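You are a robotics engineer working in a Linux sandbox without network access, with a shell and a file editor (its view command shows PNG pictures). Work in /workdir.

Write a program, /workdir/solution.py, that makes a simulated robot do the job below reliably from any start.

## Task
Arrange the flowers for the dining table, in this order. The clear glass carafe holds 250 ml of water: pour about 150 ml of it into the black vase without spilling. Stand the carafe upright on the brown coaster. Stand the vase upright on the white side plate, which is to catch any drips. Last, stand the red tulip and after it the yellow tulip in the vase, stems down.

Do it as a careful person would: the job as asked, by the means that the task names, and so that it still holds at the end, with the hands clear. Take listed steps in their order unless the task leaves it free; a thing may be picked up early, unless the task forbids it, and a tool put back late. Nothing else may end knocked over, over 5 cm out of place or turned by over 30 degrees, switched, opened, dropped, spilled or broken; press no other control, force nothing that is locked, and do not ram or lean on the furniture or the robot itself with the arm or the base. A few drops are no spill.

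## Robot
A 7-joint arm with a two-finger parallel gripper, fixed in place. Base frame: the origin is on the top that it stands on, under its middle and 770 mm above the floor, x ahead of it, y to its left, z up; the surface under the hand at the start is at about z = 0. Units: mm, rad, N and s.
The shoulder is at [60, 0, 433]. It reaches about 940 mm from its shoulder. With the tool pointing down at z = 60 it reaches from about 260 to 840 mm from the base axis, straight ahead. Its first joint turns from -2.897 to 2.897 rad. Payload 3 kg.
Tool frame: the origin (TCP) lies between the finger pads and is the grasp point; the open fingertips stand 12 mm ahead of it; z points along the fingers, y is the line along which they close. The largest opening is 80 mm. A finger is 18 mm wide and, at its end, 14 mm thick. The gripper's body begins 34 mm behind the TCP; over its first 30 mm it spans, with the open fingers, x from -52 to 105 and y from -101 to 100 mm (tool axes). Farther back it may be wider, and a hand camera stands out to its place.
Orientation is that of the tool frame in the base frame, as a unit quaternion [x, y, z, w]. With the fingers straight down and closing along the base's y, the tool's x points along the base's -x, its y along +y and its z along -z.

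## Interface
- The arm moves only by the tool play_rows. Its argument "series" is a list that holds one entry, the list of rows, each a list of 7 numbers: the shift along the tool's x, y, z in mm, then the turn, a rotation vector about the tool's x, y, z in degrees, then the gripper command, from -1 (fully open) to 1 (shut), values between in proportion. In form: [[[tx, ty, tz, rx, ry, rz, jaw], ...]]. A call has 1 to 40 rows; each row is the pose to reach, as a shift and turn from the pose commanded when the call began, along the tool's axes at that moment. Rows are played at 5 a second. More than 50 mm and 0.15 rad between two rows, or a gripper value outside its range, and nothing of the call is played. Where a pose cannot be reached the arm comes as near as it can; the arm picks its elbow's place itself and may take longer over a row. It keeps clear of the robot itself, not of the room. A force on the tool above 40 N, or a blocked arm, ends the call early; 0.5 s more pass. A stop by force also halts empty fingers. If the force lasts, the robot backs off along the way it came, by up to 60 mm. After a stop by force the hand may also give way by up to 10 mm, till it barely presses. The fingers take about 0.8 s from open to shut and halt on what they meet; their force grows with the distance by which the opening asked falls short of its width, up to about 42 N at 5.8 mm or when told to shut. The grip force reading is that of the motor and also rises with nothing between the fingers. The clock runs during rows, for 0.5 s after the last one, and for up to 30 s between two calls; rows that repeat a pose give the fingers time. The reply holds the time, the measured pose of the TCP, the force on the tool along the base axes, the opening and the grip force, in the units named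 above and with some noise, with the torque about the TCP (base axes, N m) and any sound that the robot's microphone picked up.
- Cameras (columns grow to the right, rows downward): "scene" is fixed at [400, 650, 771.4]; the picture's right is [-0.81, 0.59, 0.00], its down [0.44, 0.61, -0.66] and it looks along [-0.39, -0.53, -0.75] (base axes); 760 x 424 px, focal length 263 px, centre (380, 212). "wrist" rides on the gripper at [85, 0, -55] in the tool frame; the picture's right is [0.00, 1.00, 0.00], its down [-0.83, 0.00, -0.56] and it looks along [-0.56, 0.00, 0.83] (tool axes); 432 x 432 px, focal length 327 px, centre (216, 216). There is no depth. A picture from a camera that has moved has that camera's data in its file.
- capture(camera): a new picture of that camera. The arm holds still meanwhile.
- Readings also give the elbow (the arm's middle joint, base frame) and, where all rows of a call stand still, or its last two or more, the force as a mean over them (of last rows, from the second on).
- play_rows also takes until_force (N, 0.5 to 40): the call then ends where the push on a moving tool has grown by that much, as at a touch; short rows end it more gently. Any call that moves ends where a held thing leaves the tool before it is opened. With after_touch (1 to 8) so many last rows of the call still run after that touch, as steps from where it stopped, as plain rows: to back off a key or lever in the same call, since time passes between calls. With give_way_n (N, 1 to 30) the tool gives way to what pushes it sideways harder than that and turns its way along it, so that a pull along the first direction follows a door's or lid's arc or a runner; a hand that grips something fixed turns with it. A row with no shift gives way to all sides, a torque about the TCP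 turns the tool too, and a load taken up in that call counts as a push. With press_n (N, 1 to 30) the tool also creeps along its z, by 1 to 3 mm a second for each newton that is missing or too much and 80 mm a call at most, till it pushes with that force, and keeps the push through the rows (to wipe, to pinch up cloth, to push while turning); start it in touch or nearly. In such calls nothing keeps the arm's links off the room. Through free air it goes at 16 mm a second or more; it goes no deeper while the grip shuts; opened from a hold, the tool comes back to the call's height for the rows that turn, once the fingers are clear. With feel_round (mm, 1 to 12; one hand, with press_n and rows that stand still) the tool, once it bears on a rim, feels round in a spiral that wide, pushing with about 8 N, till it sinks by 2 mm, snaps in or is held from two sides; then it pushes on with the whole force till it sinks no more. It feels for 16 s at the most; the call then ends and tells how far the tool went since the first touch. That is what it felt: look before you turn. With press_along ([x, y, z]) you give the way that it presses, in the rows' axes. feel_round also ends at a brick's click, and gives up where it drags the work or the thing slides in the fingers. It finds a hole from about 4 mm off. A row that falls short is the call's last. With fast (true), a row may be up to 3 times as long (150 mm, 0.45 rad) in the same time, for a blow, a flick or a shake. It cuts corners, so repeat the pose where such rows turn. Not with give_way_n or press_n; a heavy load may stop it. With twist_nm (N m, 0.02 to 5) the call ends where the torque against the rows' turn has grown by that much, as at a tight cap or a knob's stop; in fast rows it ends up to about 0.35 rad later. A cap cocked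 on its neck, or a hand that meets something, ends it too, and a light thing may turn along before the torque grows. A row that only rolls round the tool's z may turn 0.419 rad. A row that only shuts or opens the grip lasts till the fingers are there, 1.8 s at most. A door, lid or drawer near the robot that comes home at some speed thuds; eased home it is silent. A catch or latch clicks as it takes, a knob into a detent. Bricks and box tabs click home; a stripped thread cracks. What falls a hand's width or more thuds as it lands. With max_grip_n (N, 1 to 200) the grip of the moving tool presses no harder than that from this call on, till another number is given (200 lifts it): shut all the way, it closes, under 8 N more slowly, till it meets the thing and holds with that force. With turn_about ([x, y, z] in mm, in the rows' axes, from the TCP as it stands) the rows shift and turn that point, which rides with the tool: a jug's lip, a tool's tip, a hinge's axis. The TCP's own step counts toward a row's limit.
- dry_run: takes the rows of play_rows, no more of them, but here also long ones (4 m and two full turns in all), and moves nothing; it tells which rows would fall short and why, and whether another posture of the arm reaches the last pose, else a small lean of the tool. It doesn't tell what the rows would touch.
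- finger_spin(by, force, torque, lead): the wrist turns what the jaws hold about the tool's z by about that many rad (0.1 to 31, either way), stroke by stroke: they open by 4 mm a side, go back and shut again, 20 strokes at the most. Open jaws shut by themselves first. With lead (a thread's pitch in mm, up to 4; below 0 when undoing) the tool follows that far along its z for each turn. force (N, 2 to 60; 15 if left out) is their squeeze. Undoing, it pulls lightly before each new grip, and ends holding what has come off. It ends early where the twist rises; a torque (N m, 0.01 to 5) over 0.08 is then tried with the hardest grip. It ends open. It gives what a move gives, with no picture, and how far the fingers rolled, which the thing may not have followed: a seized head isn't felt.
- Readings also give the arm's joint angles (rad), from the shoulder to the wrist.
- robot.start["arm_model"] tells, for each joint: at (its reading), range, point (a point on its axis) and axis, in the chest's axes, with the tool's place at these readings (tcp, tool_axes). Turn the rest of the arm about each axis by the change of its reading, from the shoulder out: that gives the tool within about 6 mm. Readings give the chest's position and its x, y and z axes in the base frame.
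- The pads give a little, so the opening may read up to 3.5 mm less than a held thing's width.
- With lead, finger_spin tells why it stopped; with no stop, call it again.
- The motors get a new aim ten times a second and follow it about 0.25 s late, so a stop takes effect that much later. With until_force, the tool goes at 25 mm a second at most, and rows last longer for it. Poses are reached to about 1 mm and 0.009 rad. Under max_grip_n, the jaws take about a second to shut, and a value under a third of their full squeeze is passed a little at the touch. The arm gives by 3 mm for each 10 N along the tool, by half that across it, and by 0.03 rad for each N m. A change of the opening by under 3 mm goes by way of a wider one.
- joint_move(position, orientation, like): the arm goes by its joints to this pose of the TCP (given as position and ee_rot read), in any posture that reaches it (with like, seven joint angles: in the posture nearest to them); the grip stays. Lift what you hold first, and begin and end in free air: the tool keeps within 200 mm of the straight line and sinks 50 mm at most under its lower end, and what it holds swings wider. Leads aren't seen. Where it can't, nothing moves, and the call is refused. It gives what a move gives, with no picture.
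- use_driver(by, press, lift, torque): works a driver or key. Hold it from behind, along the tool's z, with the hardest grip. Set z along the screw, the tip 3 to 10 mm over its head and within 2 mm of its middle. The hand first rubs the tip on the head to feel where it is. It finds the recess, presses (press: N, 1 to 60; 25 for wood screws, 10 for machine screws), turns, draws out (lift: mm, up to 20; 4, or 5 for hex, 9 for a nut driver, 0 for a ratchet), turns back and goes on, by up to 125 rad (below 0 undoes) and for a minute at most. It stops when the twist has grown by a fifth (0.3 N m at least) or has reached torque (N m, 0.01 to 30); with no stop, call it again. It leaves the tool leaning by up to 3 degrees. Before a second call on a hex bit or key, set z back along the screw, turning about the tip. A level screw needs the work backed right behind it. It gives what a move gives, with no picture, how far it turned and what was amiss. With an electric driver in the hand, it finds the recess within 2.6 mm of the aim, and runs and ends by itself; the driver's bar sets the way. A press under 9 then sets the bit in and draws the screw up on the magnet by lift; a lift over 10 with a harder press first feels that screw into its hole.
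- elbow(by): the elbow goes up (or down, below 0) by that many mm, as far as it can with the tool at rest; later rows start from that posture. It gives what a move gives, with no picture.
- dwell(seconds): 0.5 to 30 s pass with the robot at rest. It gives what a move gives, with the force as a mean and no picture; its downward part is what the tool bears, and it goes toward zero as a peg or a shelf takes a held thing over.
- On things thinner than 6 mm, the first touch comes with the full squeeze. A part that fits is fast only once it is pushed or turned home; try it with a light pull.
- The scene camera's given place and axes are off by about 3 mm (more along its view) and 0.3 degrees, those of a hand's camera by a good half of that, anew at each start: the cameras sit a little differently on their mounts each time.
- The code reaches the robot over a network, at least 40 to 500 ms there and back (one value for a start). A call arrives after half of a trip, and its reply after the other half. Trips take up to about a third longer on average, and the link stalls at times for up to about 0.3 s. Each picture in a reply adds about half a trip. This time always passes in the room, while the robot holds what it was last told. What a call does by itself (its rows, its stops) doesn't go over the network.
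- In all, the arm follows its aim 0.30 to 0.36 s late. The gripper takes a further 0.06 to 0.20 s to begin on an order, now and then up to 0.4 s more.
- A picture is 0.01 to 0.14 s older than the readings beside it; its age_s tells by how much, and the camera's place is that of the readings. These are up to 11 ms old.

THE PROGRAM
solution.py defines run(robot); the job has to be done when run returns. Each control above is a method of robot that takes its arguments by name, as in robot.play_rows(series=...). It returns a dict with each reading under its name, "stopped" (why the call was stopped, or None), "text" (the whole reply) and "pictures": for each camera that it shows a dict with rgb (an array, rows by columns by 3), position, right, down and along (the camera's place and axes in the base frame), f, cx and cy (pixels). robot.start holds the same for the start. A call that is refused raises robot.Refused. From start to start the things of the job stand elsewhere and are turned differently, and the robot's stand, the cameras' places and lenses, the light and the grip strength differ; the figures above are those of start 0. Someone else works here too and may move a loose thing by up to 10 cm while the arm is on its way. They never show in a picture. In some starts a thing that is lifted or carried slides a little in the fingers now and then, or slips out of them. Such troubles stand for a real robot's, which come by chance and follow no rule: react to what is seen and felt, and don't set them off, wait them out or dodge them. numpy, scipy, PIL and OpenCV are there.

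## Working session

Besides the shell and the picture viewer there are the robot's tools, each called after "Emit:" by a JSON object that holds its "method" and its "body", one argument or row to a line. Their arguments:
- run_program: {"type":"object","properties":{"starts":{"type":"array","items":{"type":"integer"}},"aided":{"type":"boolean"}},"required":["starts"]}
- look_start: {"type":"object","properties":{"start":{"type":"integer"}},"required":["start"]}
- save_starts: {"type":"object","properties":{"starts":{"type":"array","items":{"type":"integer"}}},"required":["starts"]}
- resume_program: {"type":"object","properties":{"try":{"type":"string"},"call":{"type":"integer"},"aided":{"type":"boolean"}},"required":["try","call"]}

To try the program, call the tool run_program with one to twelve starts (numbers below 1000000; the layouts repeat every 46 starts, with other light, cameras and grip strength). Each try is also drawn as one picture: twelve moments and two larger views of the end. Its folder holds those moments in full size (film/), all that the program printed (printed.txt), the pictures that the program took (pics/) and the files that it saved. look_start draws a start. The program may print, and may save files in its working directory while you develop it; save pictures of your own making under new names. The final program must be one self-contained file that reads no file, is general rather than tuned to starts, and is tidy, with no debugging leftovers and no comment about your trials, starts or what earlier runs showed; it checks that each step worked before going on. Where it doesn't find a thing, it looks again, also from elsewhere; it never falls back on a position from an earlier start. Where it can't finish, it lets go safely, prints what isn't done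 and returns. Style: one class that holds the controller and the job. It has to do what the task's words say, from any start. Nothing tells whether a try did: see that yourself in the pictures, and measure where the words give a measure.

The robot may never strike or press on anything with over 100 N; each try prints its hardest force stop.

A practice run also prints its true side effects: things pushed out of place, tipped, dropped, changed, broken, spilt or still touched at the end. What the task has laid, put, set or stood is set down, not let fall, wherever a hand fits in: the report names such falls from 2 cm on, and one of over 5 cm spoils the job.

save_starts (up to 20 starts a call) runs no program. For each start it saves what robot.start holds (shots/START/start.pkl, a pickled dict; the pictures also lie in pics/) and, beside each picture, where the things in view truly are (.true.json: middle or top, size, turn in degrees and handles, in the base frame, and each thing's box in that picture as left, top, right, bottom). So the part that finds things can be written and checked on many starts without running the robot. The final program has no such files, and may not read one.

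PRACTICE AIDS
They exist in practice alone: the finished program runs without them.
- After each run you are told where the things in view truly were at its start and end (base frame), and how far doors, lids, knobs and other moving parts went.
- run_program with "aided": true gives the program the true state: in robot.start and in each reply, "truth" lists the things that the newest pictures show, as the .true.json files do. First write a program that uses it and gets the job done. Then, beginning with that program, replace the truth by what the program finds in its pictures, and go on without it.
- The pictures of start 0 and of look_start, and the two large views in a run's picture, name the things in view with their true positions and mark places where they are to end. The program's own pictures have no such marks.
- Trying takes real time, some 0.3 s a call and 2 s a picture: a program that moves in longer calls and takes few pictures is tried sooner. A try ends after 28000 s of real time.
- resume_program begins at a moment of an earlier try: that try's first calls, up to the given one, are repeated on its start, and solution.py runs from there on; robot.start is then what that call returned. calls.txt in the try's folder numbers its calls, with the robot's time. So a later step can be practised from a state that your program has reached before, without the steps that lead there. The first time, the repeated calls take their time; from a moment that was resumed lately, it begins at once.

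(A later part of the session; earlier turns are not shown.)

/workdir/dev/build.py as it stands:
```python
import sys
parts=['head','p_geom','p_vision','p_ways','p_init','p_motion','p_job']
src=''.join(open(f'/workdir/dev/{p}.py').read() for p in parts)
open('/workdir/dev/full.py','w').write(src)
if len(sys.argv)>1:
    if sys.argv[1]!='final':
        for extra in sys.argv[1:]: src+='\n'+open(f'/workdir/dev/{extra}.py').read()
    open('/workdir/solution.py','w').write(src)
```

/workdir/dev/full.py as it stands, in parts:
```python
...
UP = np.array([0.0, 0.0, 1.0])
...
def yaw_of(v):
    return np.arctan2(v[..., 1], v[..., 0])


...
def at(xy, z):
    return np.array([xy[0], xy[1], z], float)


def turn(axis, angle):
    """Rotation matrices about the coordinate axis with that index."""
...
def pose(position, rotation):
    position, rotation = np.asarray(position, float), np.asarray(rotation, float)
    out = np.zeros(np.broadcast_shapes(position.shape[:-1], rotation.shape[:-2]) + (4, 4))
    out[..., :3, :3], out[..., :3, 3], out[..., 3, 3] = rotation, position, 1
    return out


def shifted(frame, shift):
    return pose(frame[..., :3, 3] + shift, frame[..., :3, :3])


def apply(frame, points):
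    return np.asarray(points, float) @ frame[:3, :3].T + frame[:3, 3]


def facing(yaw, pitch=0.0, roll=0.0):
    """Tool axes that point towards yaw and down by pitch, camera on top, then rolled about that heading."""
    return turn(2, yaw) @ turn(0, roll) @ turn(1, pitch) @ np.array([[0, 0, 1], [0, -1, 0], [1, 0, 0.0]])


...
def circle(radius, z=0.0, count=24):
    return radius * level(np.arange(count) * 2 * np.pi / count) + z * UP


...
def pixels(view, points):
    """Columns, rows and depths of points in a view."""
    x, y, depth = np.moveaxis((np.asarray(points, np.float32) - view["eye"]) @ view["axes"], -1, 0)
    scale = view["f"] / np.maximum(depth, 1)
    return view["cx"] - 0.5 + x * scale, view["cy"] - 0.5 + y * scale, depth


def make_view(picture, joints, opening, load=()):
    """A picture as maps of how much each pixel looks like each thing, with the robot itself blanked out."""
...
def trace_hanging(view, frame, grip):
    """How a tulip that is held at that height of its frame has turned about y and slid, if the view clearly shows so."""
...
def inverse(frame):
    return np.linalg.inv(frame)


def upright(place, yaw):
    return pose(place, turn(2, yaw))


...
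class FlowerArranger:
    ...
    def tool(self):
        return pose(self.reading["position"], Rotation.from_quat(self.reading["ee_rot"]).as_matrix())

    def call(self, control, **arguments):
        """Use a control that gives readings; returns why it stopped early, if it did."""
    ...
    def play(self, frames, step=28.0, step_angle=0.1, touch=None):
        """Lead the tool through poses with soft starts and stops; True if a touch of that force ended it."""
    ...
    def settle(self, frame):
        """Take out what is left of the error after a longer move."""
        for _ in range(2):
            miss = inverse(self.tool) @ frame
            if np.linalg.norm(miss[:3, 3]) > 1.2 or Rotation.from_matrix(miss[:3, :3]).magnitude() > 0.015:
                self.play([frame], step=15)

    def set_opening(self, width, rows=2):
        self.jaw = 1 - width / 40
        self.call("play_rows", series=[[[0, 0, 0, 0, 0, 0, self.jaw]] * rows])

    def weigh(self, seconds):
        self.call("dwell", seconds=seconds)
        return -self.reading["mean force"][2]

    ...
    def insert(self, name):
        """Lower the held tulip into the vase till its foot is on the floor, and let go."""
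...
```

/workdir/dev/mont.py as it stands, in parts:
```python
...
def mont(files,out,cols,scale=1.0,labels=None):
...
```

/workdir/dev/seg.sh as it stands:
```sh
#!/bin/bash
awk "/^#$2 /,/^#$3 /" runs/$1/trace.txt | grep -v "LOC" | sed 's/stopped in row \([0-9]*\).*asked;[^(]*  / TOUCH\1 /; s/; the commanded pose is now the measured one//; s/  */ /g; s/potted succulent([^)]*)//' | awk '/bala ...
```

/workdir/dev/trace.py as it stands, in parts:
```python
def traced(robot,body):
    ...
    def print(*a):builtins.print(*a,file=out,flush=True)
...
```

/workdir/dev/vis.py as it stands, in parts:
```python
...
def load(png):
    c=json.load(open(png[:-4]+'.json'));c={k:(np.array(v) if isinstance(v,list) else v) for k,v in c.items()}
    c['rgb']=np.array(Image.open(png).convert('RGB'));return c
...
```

```bash
cd /workdir; dev/seg.sh 017_start12 29 62; echo ...; dev/seg.sh 017_start12 80 92; echo ...; dev/seg.sh 017_start12 208 270
```

```text
#29 t46 pick_up/reach_in/play p[646. 97. 193.7] F[-0.2 0.6 0.7] M[-2. 2. -2.] w79.9 
#30 t48 water_vase/pick_up/set_opening p[646. 96.3 194.4] F[1.6 0.3 0.3] M[ 3. -12. -2.] w56.3 carafe(646,100,125 t1)
#31 t49 water_vase/pick_up/play p[646.1 96.2 218.9] F[-0.3 -0.2 -7.1] M[0. 1. 2.] w55.3 carafe(646,100,148 t0)
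#32 t50 pick_up/balance/weigh p[646. 96.2 219.2] F[ 0.1 0.2 -7.7] M[-2. -3. 3.] w55.3 
#38 PIC13 scene pour/carry/watch
#39 t61 pour/carry/play p[509.9 307.4 288.2] F[ 0. 0.5 -7.6] M[-2. 5. 2.] w67.9 carafe(512,310,186 t1)
trying to pour 150 ml of water into the vase: the carafe has slid down in the fingers
#40 PIC14 scene stand_at/carry/watch
#41 t65 stand_at/carry/play p[646.9 97.5 278.7] F[-0.1 -0.8 -7.8] M[ 2. 0. -2.] w67.9 carafe(649,99,177 t1)
#42 PIC15 scene stand_at/carry/watch
#43 t66 stand_at/balance/weigh p[646.9 97.4 278.4] F[ 0.1 -0.1 -7.7] M[3. 3. 2.] w67.9 carafe(649,98,176 t1)
#49 t73 stand_at/settle/play p[646.8 96.4 280.6] F[ 0.1 0.2 -7.3] M[3. 4. 4.] w67.9 carafe(650,98,178 t2)
#50 t76 stand_at/lower/play p[647.7 99.8 236.2] F[ 0.7 0.3 -7. ] M[-3. 0. -2.] w67.9 carafe(649,102,134 t1)
#51 t78 stand_at/lower/play p[648.4 96.5 227.7] F[ 0.6 0. -5.5] M[ 0. 2. -3.] w67.9 TOUCH8 carafe(650,99,126 t1)
#52 t79 stand_at/set_down/weigh p[648. 96.6 227.8] F[ 0. -0.1 -4.8] M[ 2. 15. -4.] w67.9 
#53 t81 stand_at/set_down/play p[648.5 96.4 227.5] F[ 1.6 -0.1 1.4] M[ 6. 15. 3.] w67.8 
#54 t82 stand_at/set_down/weigh p[648.5 96.3 227.5] F[ 1.1 -0.2 2.7] M[ 5. 17. -2.] w67.8 
#55 t84 set_down/release/set_opening p[648.7 96.3 227.7] F[ 1. -0.2 -0.8] M[-1. -1. 2.] w72.3 carafe(651,98,125 t0)
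#56 t86 set_down/release/set_opening p[648.7 96.3 227.6] F[ 0.2 -0.2 0.3] M[-1. -2. -1.] w77.1 carafe(652,98,125 t0)
#57 t88 set_down/release/play p[649.8 97.7 196.2] F[ 0.6 -0.6 -0.9] M[2. 3. 2.] w77.1 
#58 t89 release/withdraw/set_opening p[649.7 97.7 196. ] F[ 0. -0.2 -0.1] M[ 1. 0. -3.] w80.2 
#59 t92 release/withdraw/play p[646.9 -7.7 245.7] F[0.6 0.8 0.7] M[ 4. 0. -1.] w80.2 
#60 t94 look_at/go_to_best/travel p[685.9 -92.1 320.7] F[-0.6 0.6 -0.5] M[ 3. 2. -2.] w80.2 
#61 t96 look_at/go_to_best/travel p[545.9 462.3 307.3] F[-0.3 -0.5 0.3] M[-1. 0. -3.] w80.2 
#62 PIC16 wrist water_vase/find/look_at
...
#80 t127 pick_up/balance/weigh p[650.8 94.2 220.3] F[-0.1 -0. -7.8] M[-5. -2. 1.] w55.0 
#82 t129 balance/settle/play p[652.5 94.3 219.5] F[-0.1 0. -7.3] M[-1. -2. 2.] w55.0 carafe(654,98,148 t1)
#83 t130 balance/settle/play p[651.6 92.8 220.3] F[-0.1 -0.2 -7.6] M[-1. 3. -1.] w55.0 carafe(654,96,149 t2)
#84 t132 pick_up/balance/weigh p[651.6 92.8 220.2] F[-0.3 -0. -7.3] M[-2. 1. -3.] w55.0 
#90 PIC22 scene pour/carry/watch
#91 t143 pour/carry/play p[511. 305.6 288.1] F[ 0.2 -0.3 -7.5] M[-4. -4. -5.] w72.0 carafe(508,312,174 t0)
trying to pour 150 ml of water into the vase: the carafe has slid down in the fingers
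#92 PIC23 scene stand_at/carry/watch
...
#208 PIC38 wrist find_on_mat/find/look_at
#209 t393 look_at/go_to_best/travel p[130.2 305.1 341.1] F[ 0.7 -0.5 0. ] M[ 1. -3. 1.] w79.9 
#210 PIC39 wrist move_to_mat/find/look_at
#211 t397 pick_up/go_to_best/travel p[264.4 287.8 306.4] F[ 0.4 -0.4 -0.5] M[-1. -2. 3.] w79.9 
#212 t399 pick_up/go_to_best/travel p[391.2 227.3 275.7] F[ 0.1 0.7 -0.5] M[-3. 1. -1.] w79.9 
#213 t400 move_to_mat/pick_up/set_opening p[391.2 227.2 275.7] F[0.1 0.1 0.1] M[-1. 0. -1.] w39.7 
#214 PIC40 scene move_to_mat/pick_up/watch
#215 PIC41 wrist attempt/move_to_mat/pick_up side plate(57,304,10 t0)
#216 t402 pick_up/reach_in/play p[393.1 229.8 226.2] F[ 0.4 -0.7 -0.2] M[3. 2. 2.] w39.7 
#217 t404 reach_in/settle/play p[390.7 230.4 226. ] F[-0.1 -0.2 0.1] M[-1. 0. -4.] w39.7 
#218 t405 reach_in/settle/play p[391.7 230.5 225.9] F[ 0. 0.2 -0.1] M[ 0. -1. 3.] w39.7 
#219 t408 pick_up/reach_in/play p[384. 235.8 186.1] F[ 0.3 0.2 -0.5] M[ 0. 1. -1.] w39.7 
#220 t410 move_to_mat/pick_up/set_opening p[384. 236. 186.4] F[-0.6 0.8 0.9] M[-13. -18. 2.] w8.2 vase(350,256,100 t0)
#221 t411 move_to_mat/pick_up/play p[384.3 235.3 212.7] F[ 2.3 -1.1 2.2] M[7. 3. 3.] w6.6 vase(350,254,103 t4)
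#222 t412 pick_up/balance/weigh p[384.3 235.2 212.6] F[ 2. -1.1 2.2] M[2. 3. 4.] w6.6 
#228 t419 balance/set_down/weigh p[384.2 235.1 212.6] F[ 2.4 -1. 2.3] M[ 8. 6. -3.] w6.6 
#229 t421 set_down/release/set_opening p[383.5 235.8 211.9] F[ 2. -1.4 0.9] M[-1. -3. 2.] w11.0 vase(351,254,103 t3)
#230 t422 set_down/release/set_opening p[383.7 235.5 211.6] F[ 1.6 -1.1 -0.6] M[-2. 2. 0.] w16.5 vase(352,253,102 t3)
#231 t424 release/withdraw/set_opening p[382.6 235.5 211.7] F[ 0.4 -0.5 -0.3] M[3. 2. 3.] w39.6 vase(356,250,100 t0)
#232 t427 release/withdraw/play p[392.9 231.2 310.5] F[-0.5 1.3 0.5] M[0. 1. 1.] w39.6 
trying to stand the vase on the plate: the vase doesn't hang free in the fingers
#233 t429 look_at/go_to_best/travel p[339.4 268.4 379.9] F[0.8 1. 0.4] M[ 1. -2. 0.] w39.6 
#234 PIC42 wrist find_on_mat/find/look_at
#235 t431 look_at/go_to_best/travel p[ 89.6 343.1 345.8] F[ 0.2 0. -0.1] M[-4. 1. 0.] w39.6 
#236 PIC43 wrist move_to_mat/find/look_at side plate(57,304,6 t0)
#237 t435 pick_up/go_to_best/travel p[399.6 226.1 275.2] F[-0.1 -0.2 0. ] M[-3. 3. 0.] w39.6 
#238 t436 move_to_mat/pick_up/set_opening p[399.4 226.5 275.3] F[-0.1 0.1 0.3] M[ 1. -2. -2.] w39.6 
#239 PIC44 scene move_to_mat/pick_up/watch
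#240 PIC45 wrist attempt/move_to_mat/pick_up side plate(57,304,10 t0)
#241 t438 pick_up/reach_in/play p[399.6 226. 225.5] F[ 1. 0.8 -0.4] M[-3. 1. -2.] w39.6 
#242 t441 pick_up/reach_in/play p[390.6 231.3 188. ] F[-0.8 -0.4 1.3] M[-1. 0. 1.] w39.6 
#243 t443 move_to_mat/pick_up/set_opening p[390.4 231.2 188.1] F[-0.9 0.1 0.5] M[ -9. -20. 3.] w7.6 vase(356,251,100 t0)
#244 t445 move_to_mat/pick_up/play p[392.9 231.6 212.7] F[-0.3 0.3 -9.4] M[-13. -25. -2.] w8.5 vase(364,249,122 t4)
#245 t446 pick_up/balance/weigh p[392.8 231.6 212.6] F[ 0.2 0. -9.4] M[-17. -27. 0.] w8.5 vase(363,249,122 t4)
#251 t452 balance/settle/play p[393.2 232.5 212.8] F[ 0.2 0. -10. ] M[-15. -28. -1.] w6.9 vase(365,249,116 t5)
#252 t454 pick_up/balance/weigh p[392.9 232.6 212.7] F[ 0.2 -0.1 -9.4] M[-11. -26. 0.] w6.9 vase(365,249,115 t6)
#258 t460 balance/settle/play p[393.9 232.1 213.4] F[-0.2 -0.3 -9.5] M[-14. -32. 0.] w7.1 vase(362,248,117 t4)
#259 t462 balance/settle/play p[391.6 231.5 212.3] F[-0.1 -0.1 -9.5] M[-10. -27. 4.] w7.1 vase(359,247,116 t4)
#260 t463 pick_up/balance/weigh p[391.6 231.6 212.3] F[-0.1 -0. -9.7] M[-17. -28. 2.] w7.1 
#266 PIC46 scene stand_at/carry/watch
#267 t473 stand_at/carry/play p[ 87.4 348.8 233.1] F[-0.3 1.2 -0.7] M[ 0. -1. 3.] w0.1 stopped in row 22: the held thing left the tool vase(142,312,88 t67) side plate(55,303,17 t8)
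#268 t475 check_grip/withdraw/set_opening p[ 88.8 348.9 232.9] F[-0.1 -0.1 -0.1] M[-2. 3. 5.] w39.9 vase(84,314,70 t100) side plate(53,302,10 t0)
#269 t478 check_grip/withdraw/play p[ 95.8 362.2 331.4] F[-0.2 -0.7 -0.3] M[-4. 1. -4.] w39.9 
trying to stand the vase on the plate: the vase slipped out of the fingers
#270 t480 look_at/go_to_best/travel p[ 91.6 353. 375.4] F[ 0. -1.2 0. ] M[-4. 0. -2.] w39.9 
```

```bash
cd /workdir; dev/seg.sh 017_start22 196 232; echo; dev/seg.sh 017_start13 172 181; echo; dev/seg.sh 017_start24 189 198; echo; dev/seg.sh 017_start13 101 106
```

```text
#196 t422 pick_up/go_to_best/travel p[ 472.2 -427.5 208.6] F[ 0.2 0.7 -0.4] M[ 0. -2. 0.] w39.7 
#197 t425 pick_up/go_to_best/travel p[ 514.3 -412.5 177.8] F[ 0. -0.2 1.5] M[ 1. -1. -3.] w39.7 
#198 t426 pick_tulip/pick_up/set_opening p[ 514.3 -412.5 177.7] F[0.1 0.1 0.2] M[-4. 2. 0.] w24.7 
#199 PIC38 scene pick_tulip/pick_up/watch
#200 PIC39 wrist put_in_vase/pick_tulip/pick_up
#201 t430 pick_up/reach_in/play p[ 497.7 -392.2 60.5] F[-1.1 -0.9 0.1] M[ 0. 3. -2.] w24.7 
#202 t433 pick_up/reach_in/play p[ 499.3 -393.9 15.1] F[ 0.2 0.5 -0.5] M[0. 4. 2.] w24.7 
#203 t435 pick_tulip/pick_up/set_opening p[ 499.3 -393.7 14.9] F[ 0. 0. -0.] M[-3. -3. 1.] w5.8 
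#204 t437 pick_tulip/pick_up/play p[ 500.7 -393.9 39.2] F[ 0.1 -0.8 -0.5] M[ 3. 1. -2.] w5.8 tulip1(440,-312,33 t88)
#205 t440 insert/go_to_best/travel p[ 594. -116.9 250.9] F[ 0.2 0.2 -0.9] M[ 0. 0. -1.] w5.8 tulip1(534,-35,237 t85)
#206 t443 insert/go_to_best/travel p[456.1 106.6 562.6] F[ 0.1 -0.8 -0.2] M[-3. 1. -1.] w5.4 tulip1(428,144,470 t31)
#207 t445 insert/go_to_best/travel p[248.1 287.2 535.7] F[ 0.4 -0.5 -0.9] M[3. 0. 2.] w5.4 tulip1(256,281,433 t2)
#208 PIC40 scene attempt/put_in_vase/insert
#209 t448 insert/settle/play p[248.8 287.1 530.3] F[0.3 0.7 0.1] M[ 3. 1. -2.] w5.4 tulip1(251,301,428 t10)
#210 t454 put_in_vase/insert/play p[250.1 279.2 408.8] F[-0.3 0.8 0.3] M[22. 10. 5.] w5.8 tulip1(250,302,308 t15) side plate(249,284,10 t0)
#211 t456 put_in_vase/insert/play p[254.8 268.1 377.1] F[-0.6 -0.1 -0.1] M[ 0. -3. -2.] w5.8 TOUCH9 tulip1(251,302,280 t22)
#212 t461 put_in_vase/insert/play p[247.9 284.5 531.6] F[ 0.5 -0.3 -0.1] M[ 1. -1. -1.] w5.8 tulip1(248,310,431 t17)
trying to stand the red tulip in the vase: the red tulip didn't reach the floor of the vase
#213 t462 insert/go_to_best/travel p[269.3 234.6 580.4] F[ 0.4 0.5 -1. ] M[ 6. -2. 0.] w5.8 tulip1(283,279,488 t28)
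#214 t464 insert/go_to_best/travel p[247.5 286.7 530.3] F[ 0.1 -0.3 0. ] M[-2. 3. 1.] w5.8 tulip1(241,310,430 t16)
#215 PIC41 scene attempt/put_in_vase/insert
#216 t470 put_in_vase/insert/play p[250.8 279.6 408.6] F[-0.3 0.8 -0.7] M[0. 1. 0.] w5.8 tulip1(242,307,309 t18)
#217 t474 put_in_vase/insert/play p[261.5 264.6 362. ] F[ 0.7 -0.7 0.1] M[-1. 1. 0.] w5.8 TOUCH12 tulip1(247,303,267 t27)
#218 t478 put_in_vase/insert/play p[247. 286.4 531.9] F[ 0.2 0.5 -0.4] M[0. 1. 0.] w5.8 tulip1(240,312,432 t18)
trying to stand the red tulip in the vase: the red tulip didn't reach the floor of the vase
#219 t480 insert/go_to_best/travel p[248.1 286.6 529.7] F[ 0.1 -0.2 0.1] M[1. 3. 0.] w5.8 tulip1(240,313,430 t18)
#220 PIC42 scene attempt/put_in_vase/insert
#221 t486 put_in_vase/insert/play p[251. 279.7 408.5] F[-0.5 0.1 -0.1] M[ 0. -5. -2.] w5.9 tulip1(242,305,307 t17)
#222 t489 put_in_vase/insert/play p[256.9 269.4 380. ] F[ 0. -0.1 0.8] M[-2. -1. 3.] w5.7 TOUCH9 tulip1(246,302,281 t22)
#223 t493 put_in_vase/insert/play p[248.4 286.5 530.3] F[ 0.7 0.1 -0.5] M[-5. -2. 2.] w5.7 tulip1(242,309,428 t16)
trying to stand the red tulip in the vase: the red tulip didn't reach the floor of the vase
#224 t494 insert/go_to_best/travel p[247.4 286.2 530.2] F[-0.1 0.2 -0.6] M[ 2. -1. 4.] w5.7 tulip1(241,309,428 t16)
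#225 PIC43 scene attempt/put_in_vase/insert
#226 t497 insert/settle/play p[248.6 286.2 531.8] F[-0.5 0.6 0.1] M[0. 1. 1.] w5.7 tulip1(254,291,427 t4)
#227 t503 put_in_vase/insert/play p[250.6 280.9 410.4] F[-0.6 0.3 0. ] M[ 0. 2. -1.] w5.5 tulip1(254,287,299 t5)
#228 t509 put_in_vase/insert/play p[274.7 239.3 297.1] F[0.8 0.5 0.1] M[2. 0. 3.] w5.5 tulip1(265,267,189 t18)
#229 t510 insert/lower/play p[274.9 239.4 294.7] F[ 0.6 1.2 -0.4] M[0. 1. 1.] w5.5 tulip1(266,267,188 t18)
#230 t512 insert/lower/play p[274.9 239.2 293.7] F[ 1.1 -0.4 1.2] M[ 3. 0. -1.] w5.5 TOUCH3 tulip1(266,267,186 t18)
#231 t513 insert/release/set_opening p[274.9 239.2 293.6] F[0.2 0.2 0.1] M[3. 3. 0.] w9.3 tulip1(258,263,183 t24)
#232 t515 insert/release/set_opening p[274.9 239.2 293.6] F[-0.1 -0.1 -0. ] M[-1. 3. -2.] w14.3 

#172 PIC35 scene pick_tulip/pick_up/watch
#173 PIC36 wrist put_in_vase/pick_tulip/pick_up
#174 t390 pick_up/reach_in/play p[ 417.4 -468.5 60.3] F[-1.2 0.2 0.2] M[ 2. -3. -2.] w25.1 
#175 t393 pick_up/reach_in/play p[ 418.8 -472.1 14.8] F[0.1 0.4 0.1] M[ 0. -2. 0.] w25.1 
#176 t395 pick_tulip/pick_up/set_opening p[ 418.8 -472.1 14.8] F[ 0.1 -0.1 0.4] M[0. 0. 2.] w6.2 tulip2(359,-392,9 t88)
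#177 t397 pick_tulip/pick_up/play p[ 419.4 -472.2 40.4] F[ 1.5 -0.8 -0.2] M[-2. -2. 1.] w6.2 tulip2(359,-392,34 t88)
#178 t399 insert/go_to_best/travel p[ 648. -202.1 218.6] F[0.8 0.1 0.3] M[-1. -1. 0.] w6.2 tulip2(610,-109,220 t93)
#179 t402 insert/go_to_best/travel p[611.7 156.3 407.2] F[-0.3 0.9 1.5] M[-12. -4. 4.] w0.2 the held thing left the tool heard: thud tulip2(628,-20,13 t88)
#180 t403 check_grip/withdraw/set_opening p[613. 152.6 406.6] F[-0.2 0. -0.1] M[-1. 1. 1.] w40.0 
#181 t406 check_grip/withdraw/play p[624.2 157.6 504.3] F[ 0.2 0.4 -0.1] M[-3. -1. -1.] w40.0 

#189 PIC36 scene pick_tulip/pick_up/watch tulip1(16,271,183 t24)
#190 PIC37 wrist put_in_vase/pick_tulip/pick_up
#191 t441 pick_up/reach_in/play p[632.8 -34.2 59.5] F[-0.3 -0.2 -0.1] M[-4. 2. -2.] w25.0 
#192 t444 pick_up/reach_in/play p[637.2 -34.8 17.1] F[-0.1 0.4 -0.3] M[ 0. -4. 1.] w25.0 
#193 t446 pick_tulip/pick_up/set_opening p[637.2 -34.7 17.1] F[ 0.1 -0.1 0.1] M[4. 0. 0.] w5.6 tulip2(531,-20,9 t88)
#194 t448 pick_tulip/pick_up/play p[636. -35.3 41.4] F[-0.3 -0.6 0.2] M[ 1. -1. -1.] w5.6 tulip2(530,-20,33 t88)
#195 t450 insert/go_to_best/travel p[632.3 208.1 185.6] F[ 0.7 -0.2 0.1] M[ 1. 1. -1.] w5.6 tulip2(530,240,185 t93)
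#196 t453 insert/go_to_best/travel p[464.4 418.4 348. ] F[ 0.3 -0.2 -1. ] M[ 3. -1. -3.] w0.1 the held thing left the tool heard: thud, thud tulip2(507,354,9 t88)
#197 t455 check_grip/withdraw/set_opening p[464.6 418.2 348. ] F[ 0.3 0.1 -0.1] M[-1. -4. -1.] w40.1 
#198 t458 check_grip/withdraw/play p[467.5 425.5 447.1] F[ 0. -0.2 0.4] M[-2. -2. 1.] w40.1 

#101 PIC22 scene move_to_mat/pick_up/watch
#102 PIC23 wrist attempt/move_to_mat/pick_up
#103 t258 pick_up/reach_in/play p[ 498.6 -107.8 225.4] F[ 1.3 -0.1 -0.9] M[-1. 3. -3.] w40.0 
#104 t261 pick_up/reach_in/play p[497.7 -96.5 188. ] F[ 0. -0.5 0.1] M[ 2. 0. -1.] w40.0 
#105 t263 move_to_mat/pick_up/set_opening p[497.3 -96.4 187.5] F[-1.6 -0.1 0.1] M[-33. 6. 5.] w7.3 vase(496,-56,101 t1)
#106 t265 move_to_mat/pick_up/play p[497.6 -97.4 211.9] F[-0.8 -0.5 -9.9] M[-39. -1. 1.] w7.3 vase(496,-56,126 t2)
```

```bash
cd /workdir; cat > dev/t7.py <<'EOF'
import sys,glob,re,pickle;sys.path.insert(0,'dev')
from full import *;from mont import mont
ims=[];labs=[]
for d in sorted(sum((glob.glob(f'runs/{a}*') for a in sys.argv[1:]),[])):
    L=pickle.load(open(d+'/log.pkl','rb'))
    for i,l in enumerate(L):
        if l['cam']!='scene' or not l['held'] or not l['tag'].endswith('insert'):continue
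        v=make_view(l['pic'],l['q'],l['width']);h=l['held']['hold'];F=l['tool']@inverse(h)
        m=trace_hanging(v,F,h[2,3])
        c=[np.array(t['centre']) for t in l['truth'] if t['name']=='tulip'];c=[x for x in c if x[2]>330]
        loc=apply(inverse(F),c[0]) if c else np.zeros(3)
        ang=np.degrees(np.arctan2(m[0,2],m[2,2]))
        print(d[5:],i,l['held']['name'][:3],'true mid',loc.round(0),'true ang %.1f'%np.degrees(-loc[0]/100),'est %.1f'%ang)
        if abs(ang)>0:
            im=l['pic']['rgb'].copy();u,w,_=pixels(v,apply(F,[[0,0,0],[0,0,300]]));u2,w2,_=pixels(v,apply(F@m,[[0,0,0]]))
            x0,y0=int(np.clip(u.mean()-80,0,600)),int(np.clip(w.mean()-80,0,264));im=cv2.resize(im[y0:y0+160,x0:x0+160],None,fx=2.5,fy=2.5,interpolation=cv2.INTER_CUBIC)
            cv2.circle(im,(int((u[0]-x0+.5)*2.5),int((w[0]-y0+.5)*2.5)),4,(0,255,255),1);cv2.circle(im,(int((u2[0]-x0+.5)*2.5),int((w2[0]-y0+.5)*2.5)),4,(255,0,255),1)
            ims.append(im);labs.append(f'{d[5:]} {i}')
if ims:mont(ims,'dev/m.png',3,1.0,labs)
EOF
python3 dev/t7.py 014 016 017 | awk '{a=$(NF-2);e=$NF; if (e!=0 || a>2.5 || a<-2.5) print; n++} END{print n}'; head -3 runs/017_start12/calls.txt
```

```text
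014_start9 35 yel true mid [ 10.   5. 178.] true ang -5.6 est 0.0
016_start12 36 red true mid [  7.   6. 184.] true ang -4.3 est 0.0
016_start12 43 yel true mid [  8.   6. 186.] true ang -4.3 est 0.0
016_start13 39 red true mid [  6.   6. 185.] true ang -3.7 est 0.0
016_start13 45 yel true mid [  7.   4. 186.] true ang -4.2 est 0.0
016_start18 31 red true mid [  8.   6. 179.] true ang -4.7 est 0.0
017_start13 51 yel true mid [  6.  -6. 180.] true ang -3.6 est 0.0
017_start15 31 red true mid [  6.   6. 181.] true ang -3.6 est 0.0
017_start15 42 yel true mid [  7.   5. 181.] true ang -4.0 est 0.0
017_start22 40 red true mid [  8.   6. 183.] true ang -4.4 est -11.5
017_start22 41 red true mid [-24.   6. 180.] true ang 13.5 est 0.0
017_start22 42 red true mid [-27.   6. 180.] true ang 15.3 est 0.0
017_start22 43 red true mid [-23.   6. 178.] true ang 12.9 est 11.5
017_start22 49 yel true mid [  9.   5. 183.] true ang -5.1 est 0.0
017_start23 31 red true mid [  9.   6. 179.] true ang -5.4 est 0.0
017_start23 42 yel true mid [  8.   6. 183.] true ang -4.6 est 0.0
017_start24 31 red true mid [ 12.   6. 177.] true ang -6.8 est 0.0
017_start24 52 yel true mid [  7.   5. 178.] true ang -3.7 est 0.0
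41
1 2.3 s joint_move
2 2.4 s capture
3 2.6 s capture
```

View /workdir/dev/m.png

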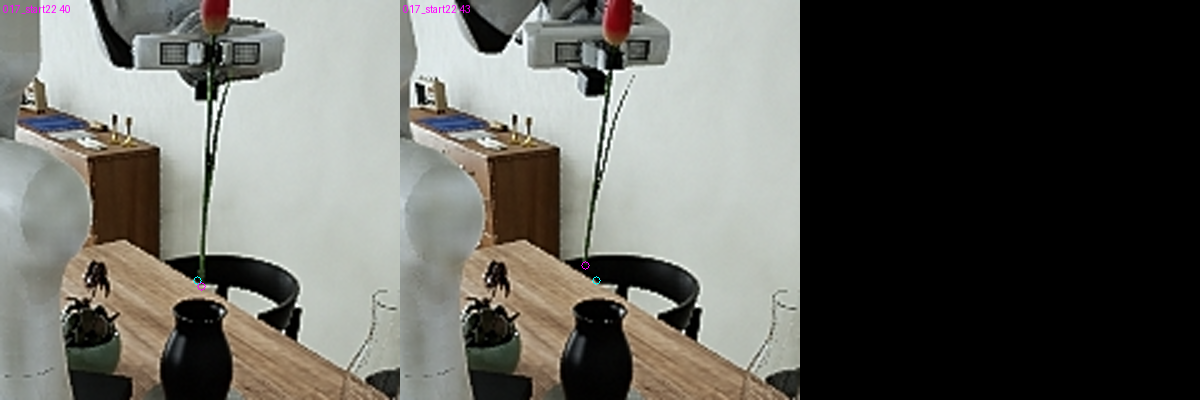

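```bash
cd /workdir; cat > dev/x.py <<'EOF'
def body(j):
    j.jaw=-1.0
    def truth():
        r=j.robot.capture(camera='scene')
        t=[t for t in r['truth'] if t['name']=='vase' and 'centre' in t]
        return (np.array(t[0]['centre']),t[0].get('tilt',0)) if t else (None,None)
    j.set_opening(40)
    vase=np.array([349.,255,0]);T=j.tool;yaw=yaw_of(vase-T[:3,3])
    h0=inverse(upright(vase,yaw))@T
    flip=np.pi/2 if (facing(0,np.pi/2-.25)@turn(2,np.pi/2))[:,0]@h0[:3,0]>0 else -np.pi/2
    for r,z,tl in ((40,187,.25),(38,179,.15),(37,173,.05),(37,170,0),(38,176,.25)):
        hold=pose([-r,0,z],facing(0,np.pi/2-tl)@turn(2,flip));G=upright(vase,yaw)@hold
        j.play([shifted(G,-45*G[:3,2])],step=15);j.settle(shifted(G,-45*G[:3,2]))
        hit=j.play([G],step=4,touch=2.5)
        j.set_opening(0,3);a=(j.reading['gripper_width'],j.reading['grasp_force'],np.round(j.reading['force'],1),np.round(j.reading['moment'],2),truth())
        j.play([shifted(G,25*UP)],step=12);j.weigh(1);b=(j.reading['gripper_width'],truth())
        j.play([shifted(G,25*UP+[0,-50,0]),shifted(G,25*UP)],step=22);j.weigh(1);c=(j.reading['gripper_width'],truth())
        print('==',r,z,tl,'hit',hit,a,'| lifted',b,'| moved',c)
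        j.play([shifted(G,-5*UP)],step=2.5,touch=4)
        w=j.reading['gripper_width']
        for d in (4,9,30):j.set_opening(w+d,3)
        j.play([shifted(j.tool,-45*G[:3,2])],step=12)
        p,_=truth()
        if p is not None:vase=at(p,0)
def run(robot):traced(robot,body)
EOF
python3 dev/build.py trace x
```

```text
(no output)
```

Emit:
{"method": "resume_program", "body": {
  "try": "017_start12",
  "call": 215,
  "aided": true
}}

```text
start 12: the program ran to its end; ended at 520 s after 85 calls; force stops 0; side effects: none; picture: runs/018_start12/film.png
truly, at the start (base frame, mm): carafe middle [648.0, 101.0, 125.0], turned 160.0 degrees; vase middle [348.0, 255.0, 100.0], turned -110.0 degrees; coaster middle [493.0, 509.0, 3.0], turned 49.0 degrees; tulip middle [298.0, -170.0, 8.0], turned -135.0 degrees; vase top [348.0, 255.0, 8.0], turned -110.0 degrees; tulip middle [219.0, -248.0, 9.0], turned -135.0 degrees
truly, at the end (base frame, mm): carafe middle [495.0, 505.0, 131.0], turned -165.0 degrees; vase middle [388.0, 220.0, 100.0], turned -97.0 degrees; tulip middle [298.0, -170.0, 8.0], turned -135.0 degrees; tulip middle [219.0, -248.0, 9.0], turned -135.0 degrees; side plate middle [57.0, 304.0, 10.0], turned 142.0 degrees
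== 40 187 0.25 hit False (9.0, 23.4, array([-0.3,  0.9,  0.3]), array([-0.1, -0.2, -0. ]), (array([349., 255., 100.]), 0)) | lifted (7.1, (array([351., 254., 103.]), 3)) | moved (6.7, (array([353., 244., 106.]), 9))
== 38 179 0.15 hit False (8.5, 22.9, array([ 2.6, -2.4,  1.6]), array([-0.2, -0.4, -0.1]), (array([365., 237., 100.]), 0)) | lifted (6.2, (array([365., 238., 123.]), 2)) | moved (6.5, (array([367., 234., 116.]), 4))
== 37 173 0.05 hit False (9.9, 23.2, array([2.4, 0.6, 0.5]), array([-0.1, -0.2, -0.1]), (array([372., 231., 100.]), 0)) | lifted (8.8, (array([373., 230., 119.]), 2)) | moved (8.8, (array([372., 228., 120.]), 2))
== 37 170 0 hit False (10.8, 22.4, array([ 2.2, -0.4,  0.7]), array([-0.2, -0.3, -0. ]), (array([375., 228., 100.]), 0)) | lifted (8.6, (array([379., 225., 114.]), 5)) | moved (8.5, (array([379., 225., 116.]), 5))
== 38 176 0.25 hit False (11.7, 23.2, array([2.6, 0.7, 0.1]), array([-0.4, -0.4,  0.1]), (array([386., 223., 100.]), 0)) | lifted (7.3, (array([383., 224., 120.]), 3)) | moved (7.6, (array([387., 219., 116.]), 1))
```

```bash
cd /workdir; grep -rhi "grasp_force\|grip" runs/00[1-7]*/printed.txt 2>/dev/null | head -8 | cut -c1-200; ls runs | tr '\n' ' '; head -c 1500 runs/004*/printed.txt
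```

```text
gripper_width: 80.1
grasp_force: 0.0
dict_keys(['stopped', 'text', 'clock', 'position', 'ee_rot', 'force', 'moment', 'gripper_width', 'grasp_force', 'joint angles', 'elbow', "joints allow a turn about the tool's z of", 'chest position', 
gripper_width: 80.1
grasp_force: 0.1
gripper_width: 80.1
grasp_force: 0.0
grip t 6.2 p [351.9, 440.1, 400.0] F [0.3, 0.7, 0.4] M [-0.01, 0.02, -0.03] w 80.1 g 0.0 q [1.318, 0.354, 0.091, 2.063, -1.316, 1.827, -0.682] 
003_start0 004_start0 005_start0 006_start5 007_start5 008_start14 008_start4 009_start1 009_start10 009_start12 009_start14 009_start15 009_start16 009_start20 009_start24 009_start3 009_start30 009_start33 009_start6 010_start1 011_start1 012_start0 012_start2 012_start3 012_start4 013_start10 013_start2 013_start4 013_start5 013_start7 013_start8 014_start11 014_start14 014_start15 014_start5 014_start6 014_start9 015_start14 016_start12 016_start13 016_start16 016_start17 016_start18 016_start19 016_start20 016_start21 017_start12 017_start13 017_start15 017_start22 017_start23 017_start24 018_start12 like [ 1.35  0.35  0.05  2.07 -1.31  1.82 -0.69]
jm t 3.4 p [352.1, 439.9, 400.1] F [0.6, -1.0, 1.3] M [0.02, -0.01, -0.03] w 80.1 g 0.0 q [1.318, 0.354, 0.091, 2.065, -1.316, 1.827, -0.684] 
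clock: 3.4
position: [352.1, 439.9, 400.1]
ee_rot: [0.683, -0.184, 0.683, 0.183]
force: [0.6, -1.0, 1.3]
moment: [0.02, -0.01, -0.03]
gripper_width: 80.1
grasp_force: 0.0
joint angles: [1.318, 0.354, 0.091, 2.065, -1.316, 1.827, -0.684]
elbow: [97.3, 185.6, 699.7]
chest position: [-0.1, -0.2, 433.0]
chest axes: [[1.0, 0.0, 0.0], [0.0, 1.0, 0.0], [0.0, 0.0, 1.0]]
grip t 6.2 p [351.9, 440.1, 400.0] F [0.3, 0.7, 0.4] M [-0.01, 0.02, -0.03] w 80.1 g 0.0 q [1.318, 0.354, 0.091, 2.063, -1.316, 1.827, -0.682] 
go t 7.2 p [351.9, 440.1, 399.9] F [-0.6, -0.1, -0.5] M [-0.01, 0.0, -0.01] w 80.1 g 0.2 q [1.318, 0.354, 0.091, 2.065, -1.316, 1.827, -0.691] 
{'stopped': None, 'text': 'every row is in reach', 'every row is in reach': '', 'truth': [{'name': 'carafe', 'centre': [447.0, 385.0, 125.0], 'size': [98.0, 98.0, 250.0], 'yaw': 135.0, 'tilt': 0, 'foot_top_z': [0.0, 250.0]}, {'name': 'vase', 'centre': [342.0, 187.0, 100.0], 'size': [135.0, 131.0, 199.0], 'yaw': -123.0, 'tilt': 0, 'foot_top_z': [0.0, 199.0]}, {'name': 'coaster', 'centre': [46.0, 342.0, 3.0], 'size': [100.0, 100.0, 6.0], 'yaw': -127.0, 'tilt': 0, 'foot_top_z': [0.0, 6.0]}, {'name': 'side plate', 'top': [235.0, -100.0, 6.0], 'size': [117.0, 117.0], 'yaw': 51.0}, {'name': 'tulip', 'centre': [665.0, 156.0, 8.0], 'size': [36.0, 49.0, 36
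```

```bash
cd /workdir; for d in 005_start0 006_start5 007_start5 008_start14 008_start4; do echo $d; grep -ho " w [0-9.]* g [0-9.]*" runs/$d/printed.txt | awk '$4>5' | sort | uniq -c | sort -rn | head -4 | tr '\n' ';'; echo; done; cat runs/018_start12/trace.txt | grep -v "^==" | sed -n 3,16p | cut -c1-170
```

```text
005_start0
      2  w 8.2 g 41.8;      1  w 9.4 g 41.6;      1  w 9.1 g 42.1;      1  w 9.1 g 41.7;
006_start5

007_start5

008_start14

008_start4

#3 t407 body/play p[381.4 233.3 185.9] F[-0.8  0.9  0.3] M[ 0. -3.  4.] w40.0  
#4 t408 body/set_opening p[381.2 233.6 186. ] F[-0.6  0.5  0.4] M[-13. -19.  -4.] w9.0   vase(349,255,100 t0)
#5 PIC0 scene body/truth
#6 t410 body/play p[383.9 231.5 211.8] F[ 1.7 -0.9  1. ] M[ 2.  0. -3.] w7.1   vase(351,254,103 t3)
#7 t412 body/weigh p[383.8 231.5 211.9] F[ 2.7 -0.7  1.4] M[ 2.  0. -3.] w7.1  
#8 PIC1 scene body/truth
#9 t414 body/play p[385.2 233.9 217.9] F[ 3.3 -3.3 12.6] M[-1.  9.  2.] w6.7   vase(353,244,106 t9)
#10 t416 body/weigh p[385.2 234.  217.8] F[ 3.4 -4.1 12.6] M[ 0. 10.  8.] w6.7  
#11 PIC2 scene body/truth
#12 t417 body/play p[385.1 234.1 216.8] F[ 0.2 -0.5 -1.3] M[3. 7. 1.] w6.7 stopped in row 2: the force on the tool changed by as much as was asked; the commanded pose now
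#13 t418 body/set_opening p[385.5 233.9 217.7] F[ 1.1 -1.  -1. ] M[-3.  0. -2.] w11.4   vase(354,242,105 t7)
#14 t420 body/set_opening p[385.7 233.8 217.5] F[ 1.5 -0.8 -0.7] M[-1. -2.  2.] w15.9   vase(355,241,105 t6)
#15 t422 body/set_opening p[386.  233.6 217.4] F[ 1.3 -1.1 -0.7] M[-4. -1. -3.] w37.3   vase(359,238,103 t3)
#16 t424 body/play p[394.  228.2 260.8] F[ 0.1 -0.7  0.4] M[-2.  1. -2.] w36.8   vase(365,236,100 t0)
```

```bash
cd /workdir; grep -n "move_to_mat/pick_up/set_opening" runs/016_start19/trace.txt | cut -c1-150; sed -i "s/ w{r\['gripper_width'\]}\"/ w{r['gripper_width']} g{r['grasp_force']:.0f}\"/" dev/trace.py; grep -c "grasp_force" dev/trace.py; cat > dev/x.py <<'EOF'
CASES=[(40,187,.25),(38,181,.15),(37,177,.05),(37,174,-.1),(42,191,.38)]
def body(j):
    j.jaw=-1.0
    def truth(cap=False):
        r=j.robot.capture(camera='scene') if cap else j.reading
        t=[t for t in r['truth'] if t['name']=='vase' and 'centre' in t]
        return (np.array(t[0]['centre']),t[0].get('tilt',0)) if t else (None,None)
    j.set_opening(40)
    vase=at(truth(True)[0],0);T=j.tool;yaw=yaw_of(vase-T[:3,3])
    h0=inverse(upright(vase,yaw))@T
    flip=np.pi/2 if (facing(0,np.pi/2-.25)@turn(2,np.pi/2))[:,0]@h0[:3,0]>0 else -np.pi/2
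    for F in (21,16):
      for r,z,tl in CASES:
        hold=pose([-r,0,z],facing(0,np.pi/2-tl)@turn(2,flip));G=upright(vase,yaw)@hold
        j.play([shifted(G,-45*G[:3,2])],step=15)
        hit=j.play([G],step=4,touch=2.5)
        j.jaw=1.0;j.call('play_rows',series=[[[0,0,0,0,0,0,1.0]]*6],max_grip_n=F);out=f"w{j.reading['gripper_width']} g{j.reading['grasp_force']:.0f}"
        def st():
            p,t=truth();return f" | w{j.reading['gripper_width']} sag {j.tool[2,3]-z+100-p[2]:.0f} t{t}"
        j.play([shifted(G,30*UP)],step=12);out+=st()
        for k in range(2):
            j.play([shifted(G,30*UP+[0,-60,0]),shifted(G,30*UP+[-50,0,0]),shifted(G,30*UP)],step=22);out+=st()
        print('==',F,r,z,tl,'hit',hit,out)
        j.play([shifted(G,-5*UP)],step=2.5,touch=4)
        w=j.reading['gripper_width']
        for d in (4,9,30):j.set_opening(w+d,3)
        j.play([shifted(j.tool,-45*G[:3,2])],step=12)
        vase=at(truth()[0],0)
def run(robot):traced(robot,body)
EOF
python3 dev/build.py trace x
```

```text
126:#100 t228 move_to_mat/pick_up/set_opening p[ 487.5 -158.2  275.9] F[ 0.  -0.   0.1] M[-1.  0.  3.] w39.6  
133:#105 t235 move_to_mat/pick_up/set_opening p[ 484.1 -148.2  187.1] F[-0.5  0.1 -0. ] M[-25. -17.   9.] w7.4   vase(464,-115,100 t0)
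1
```

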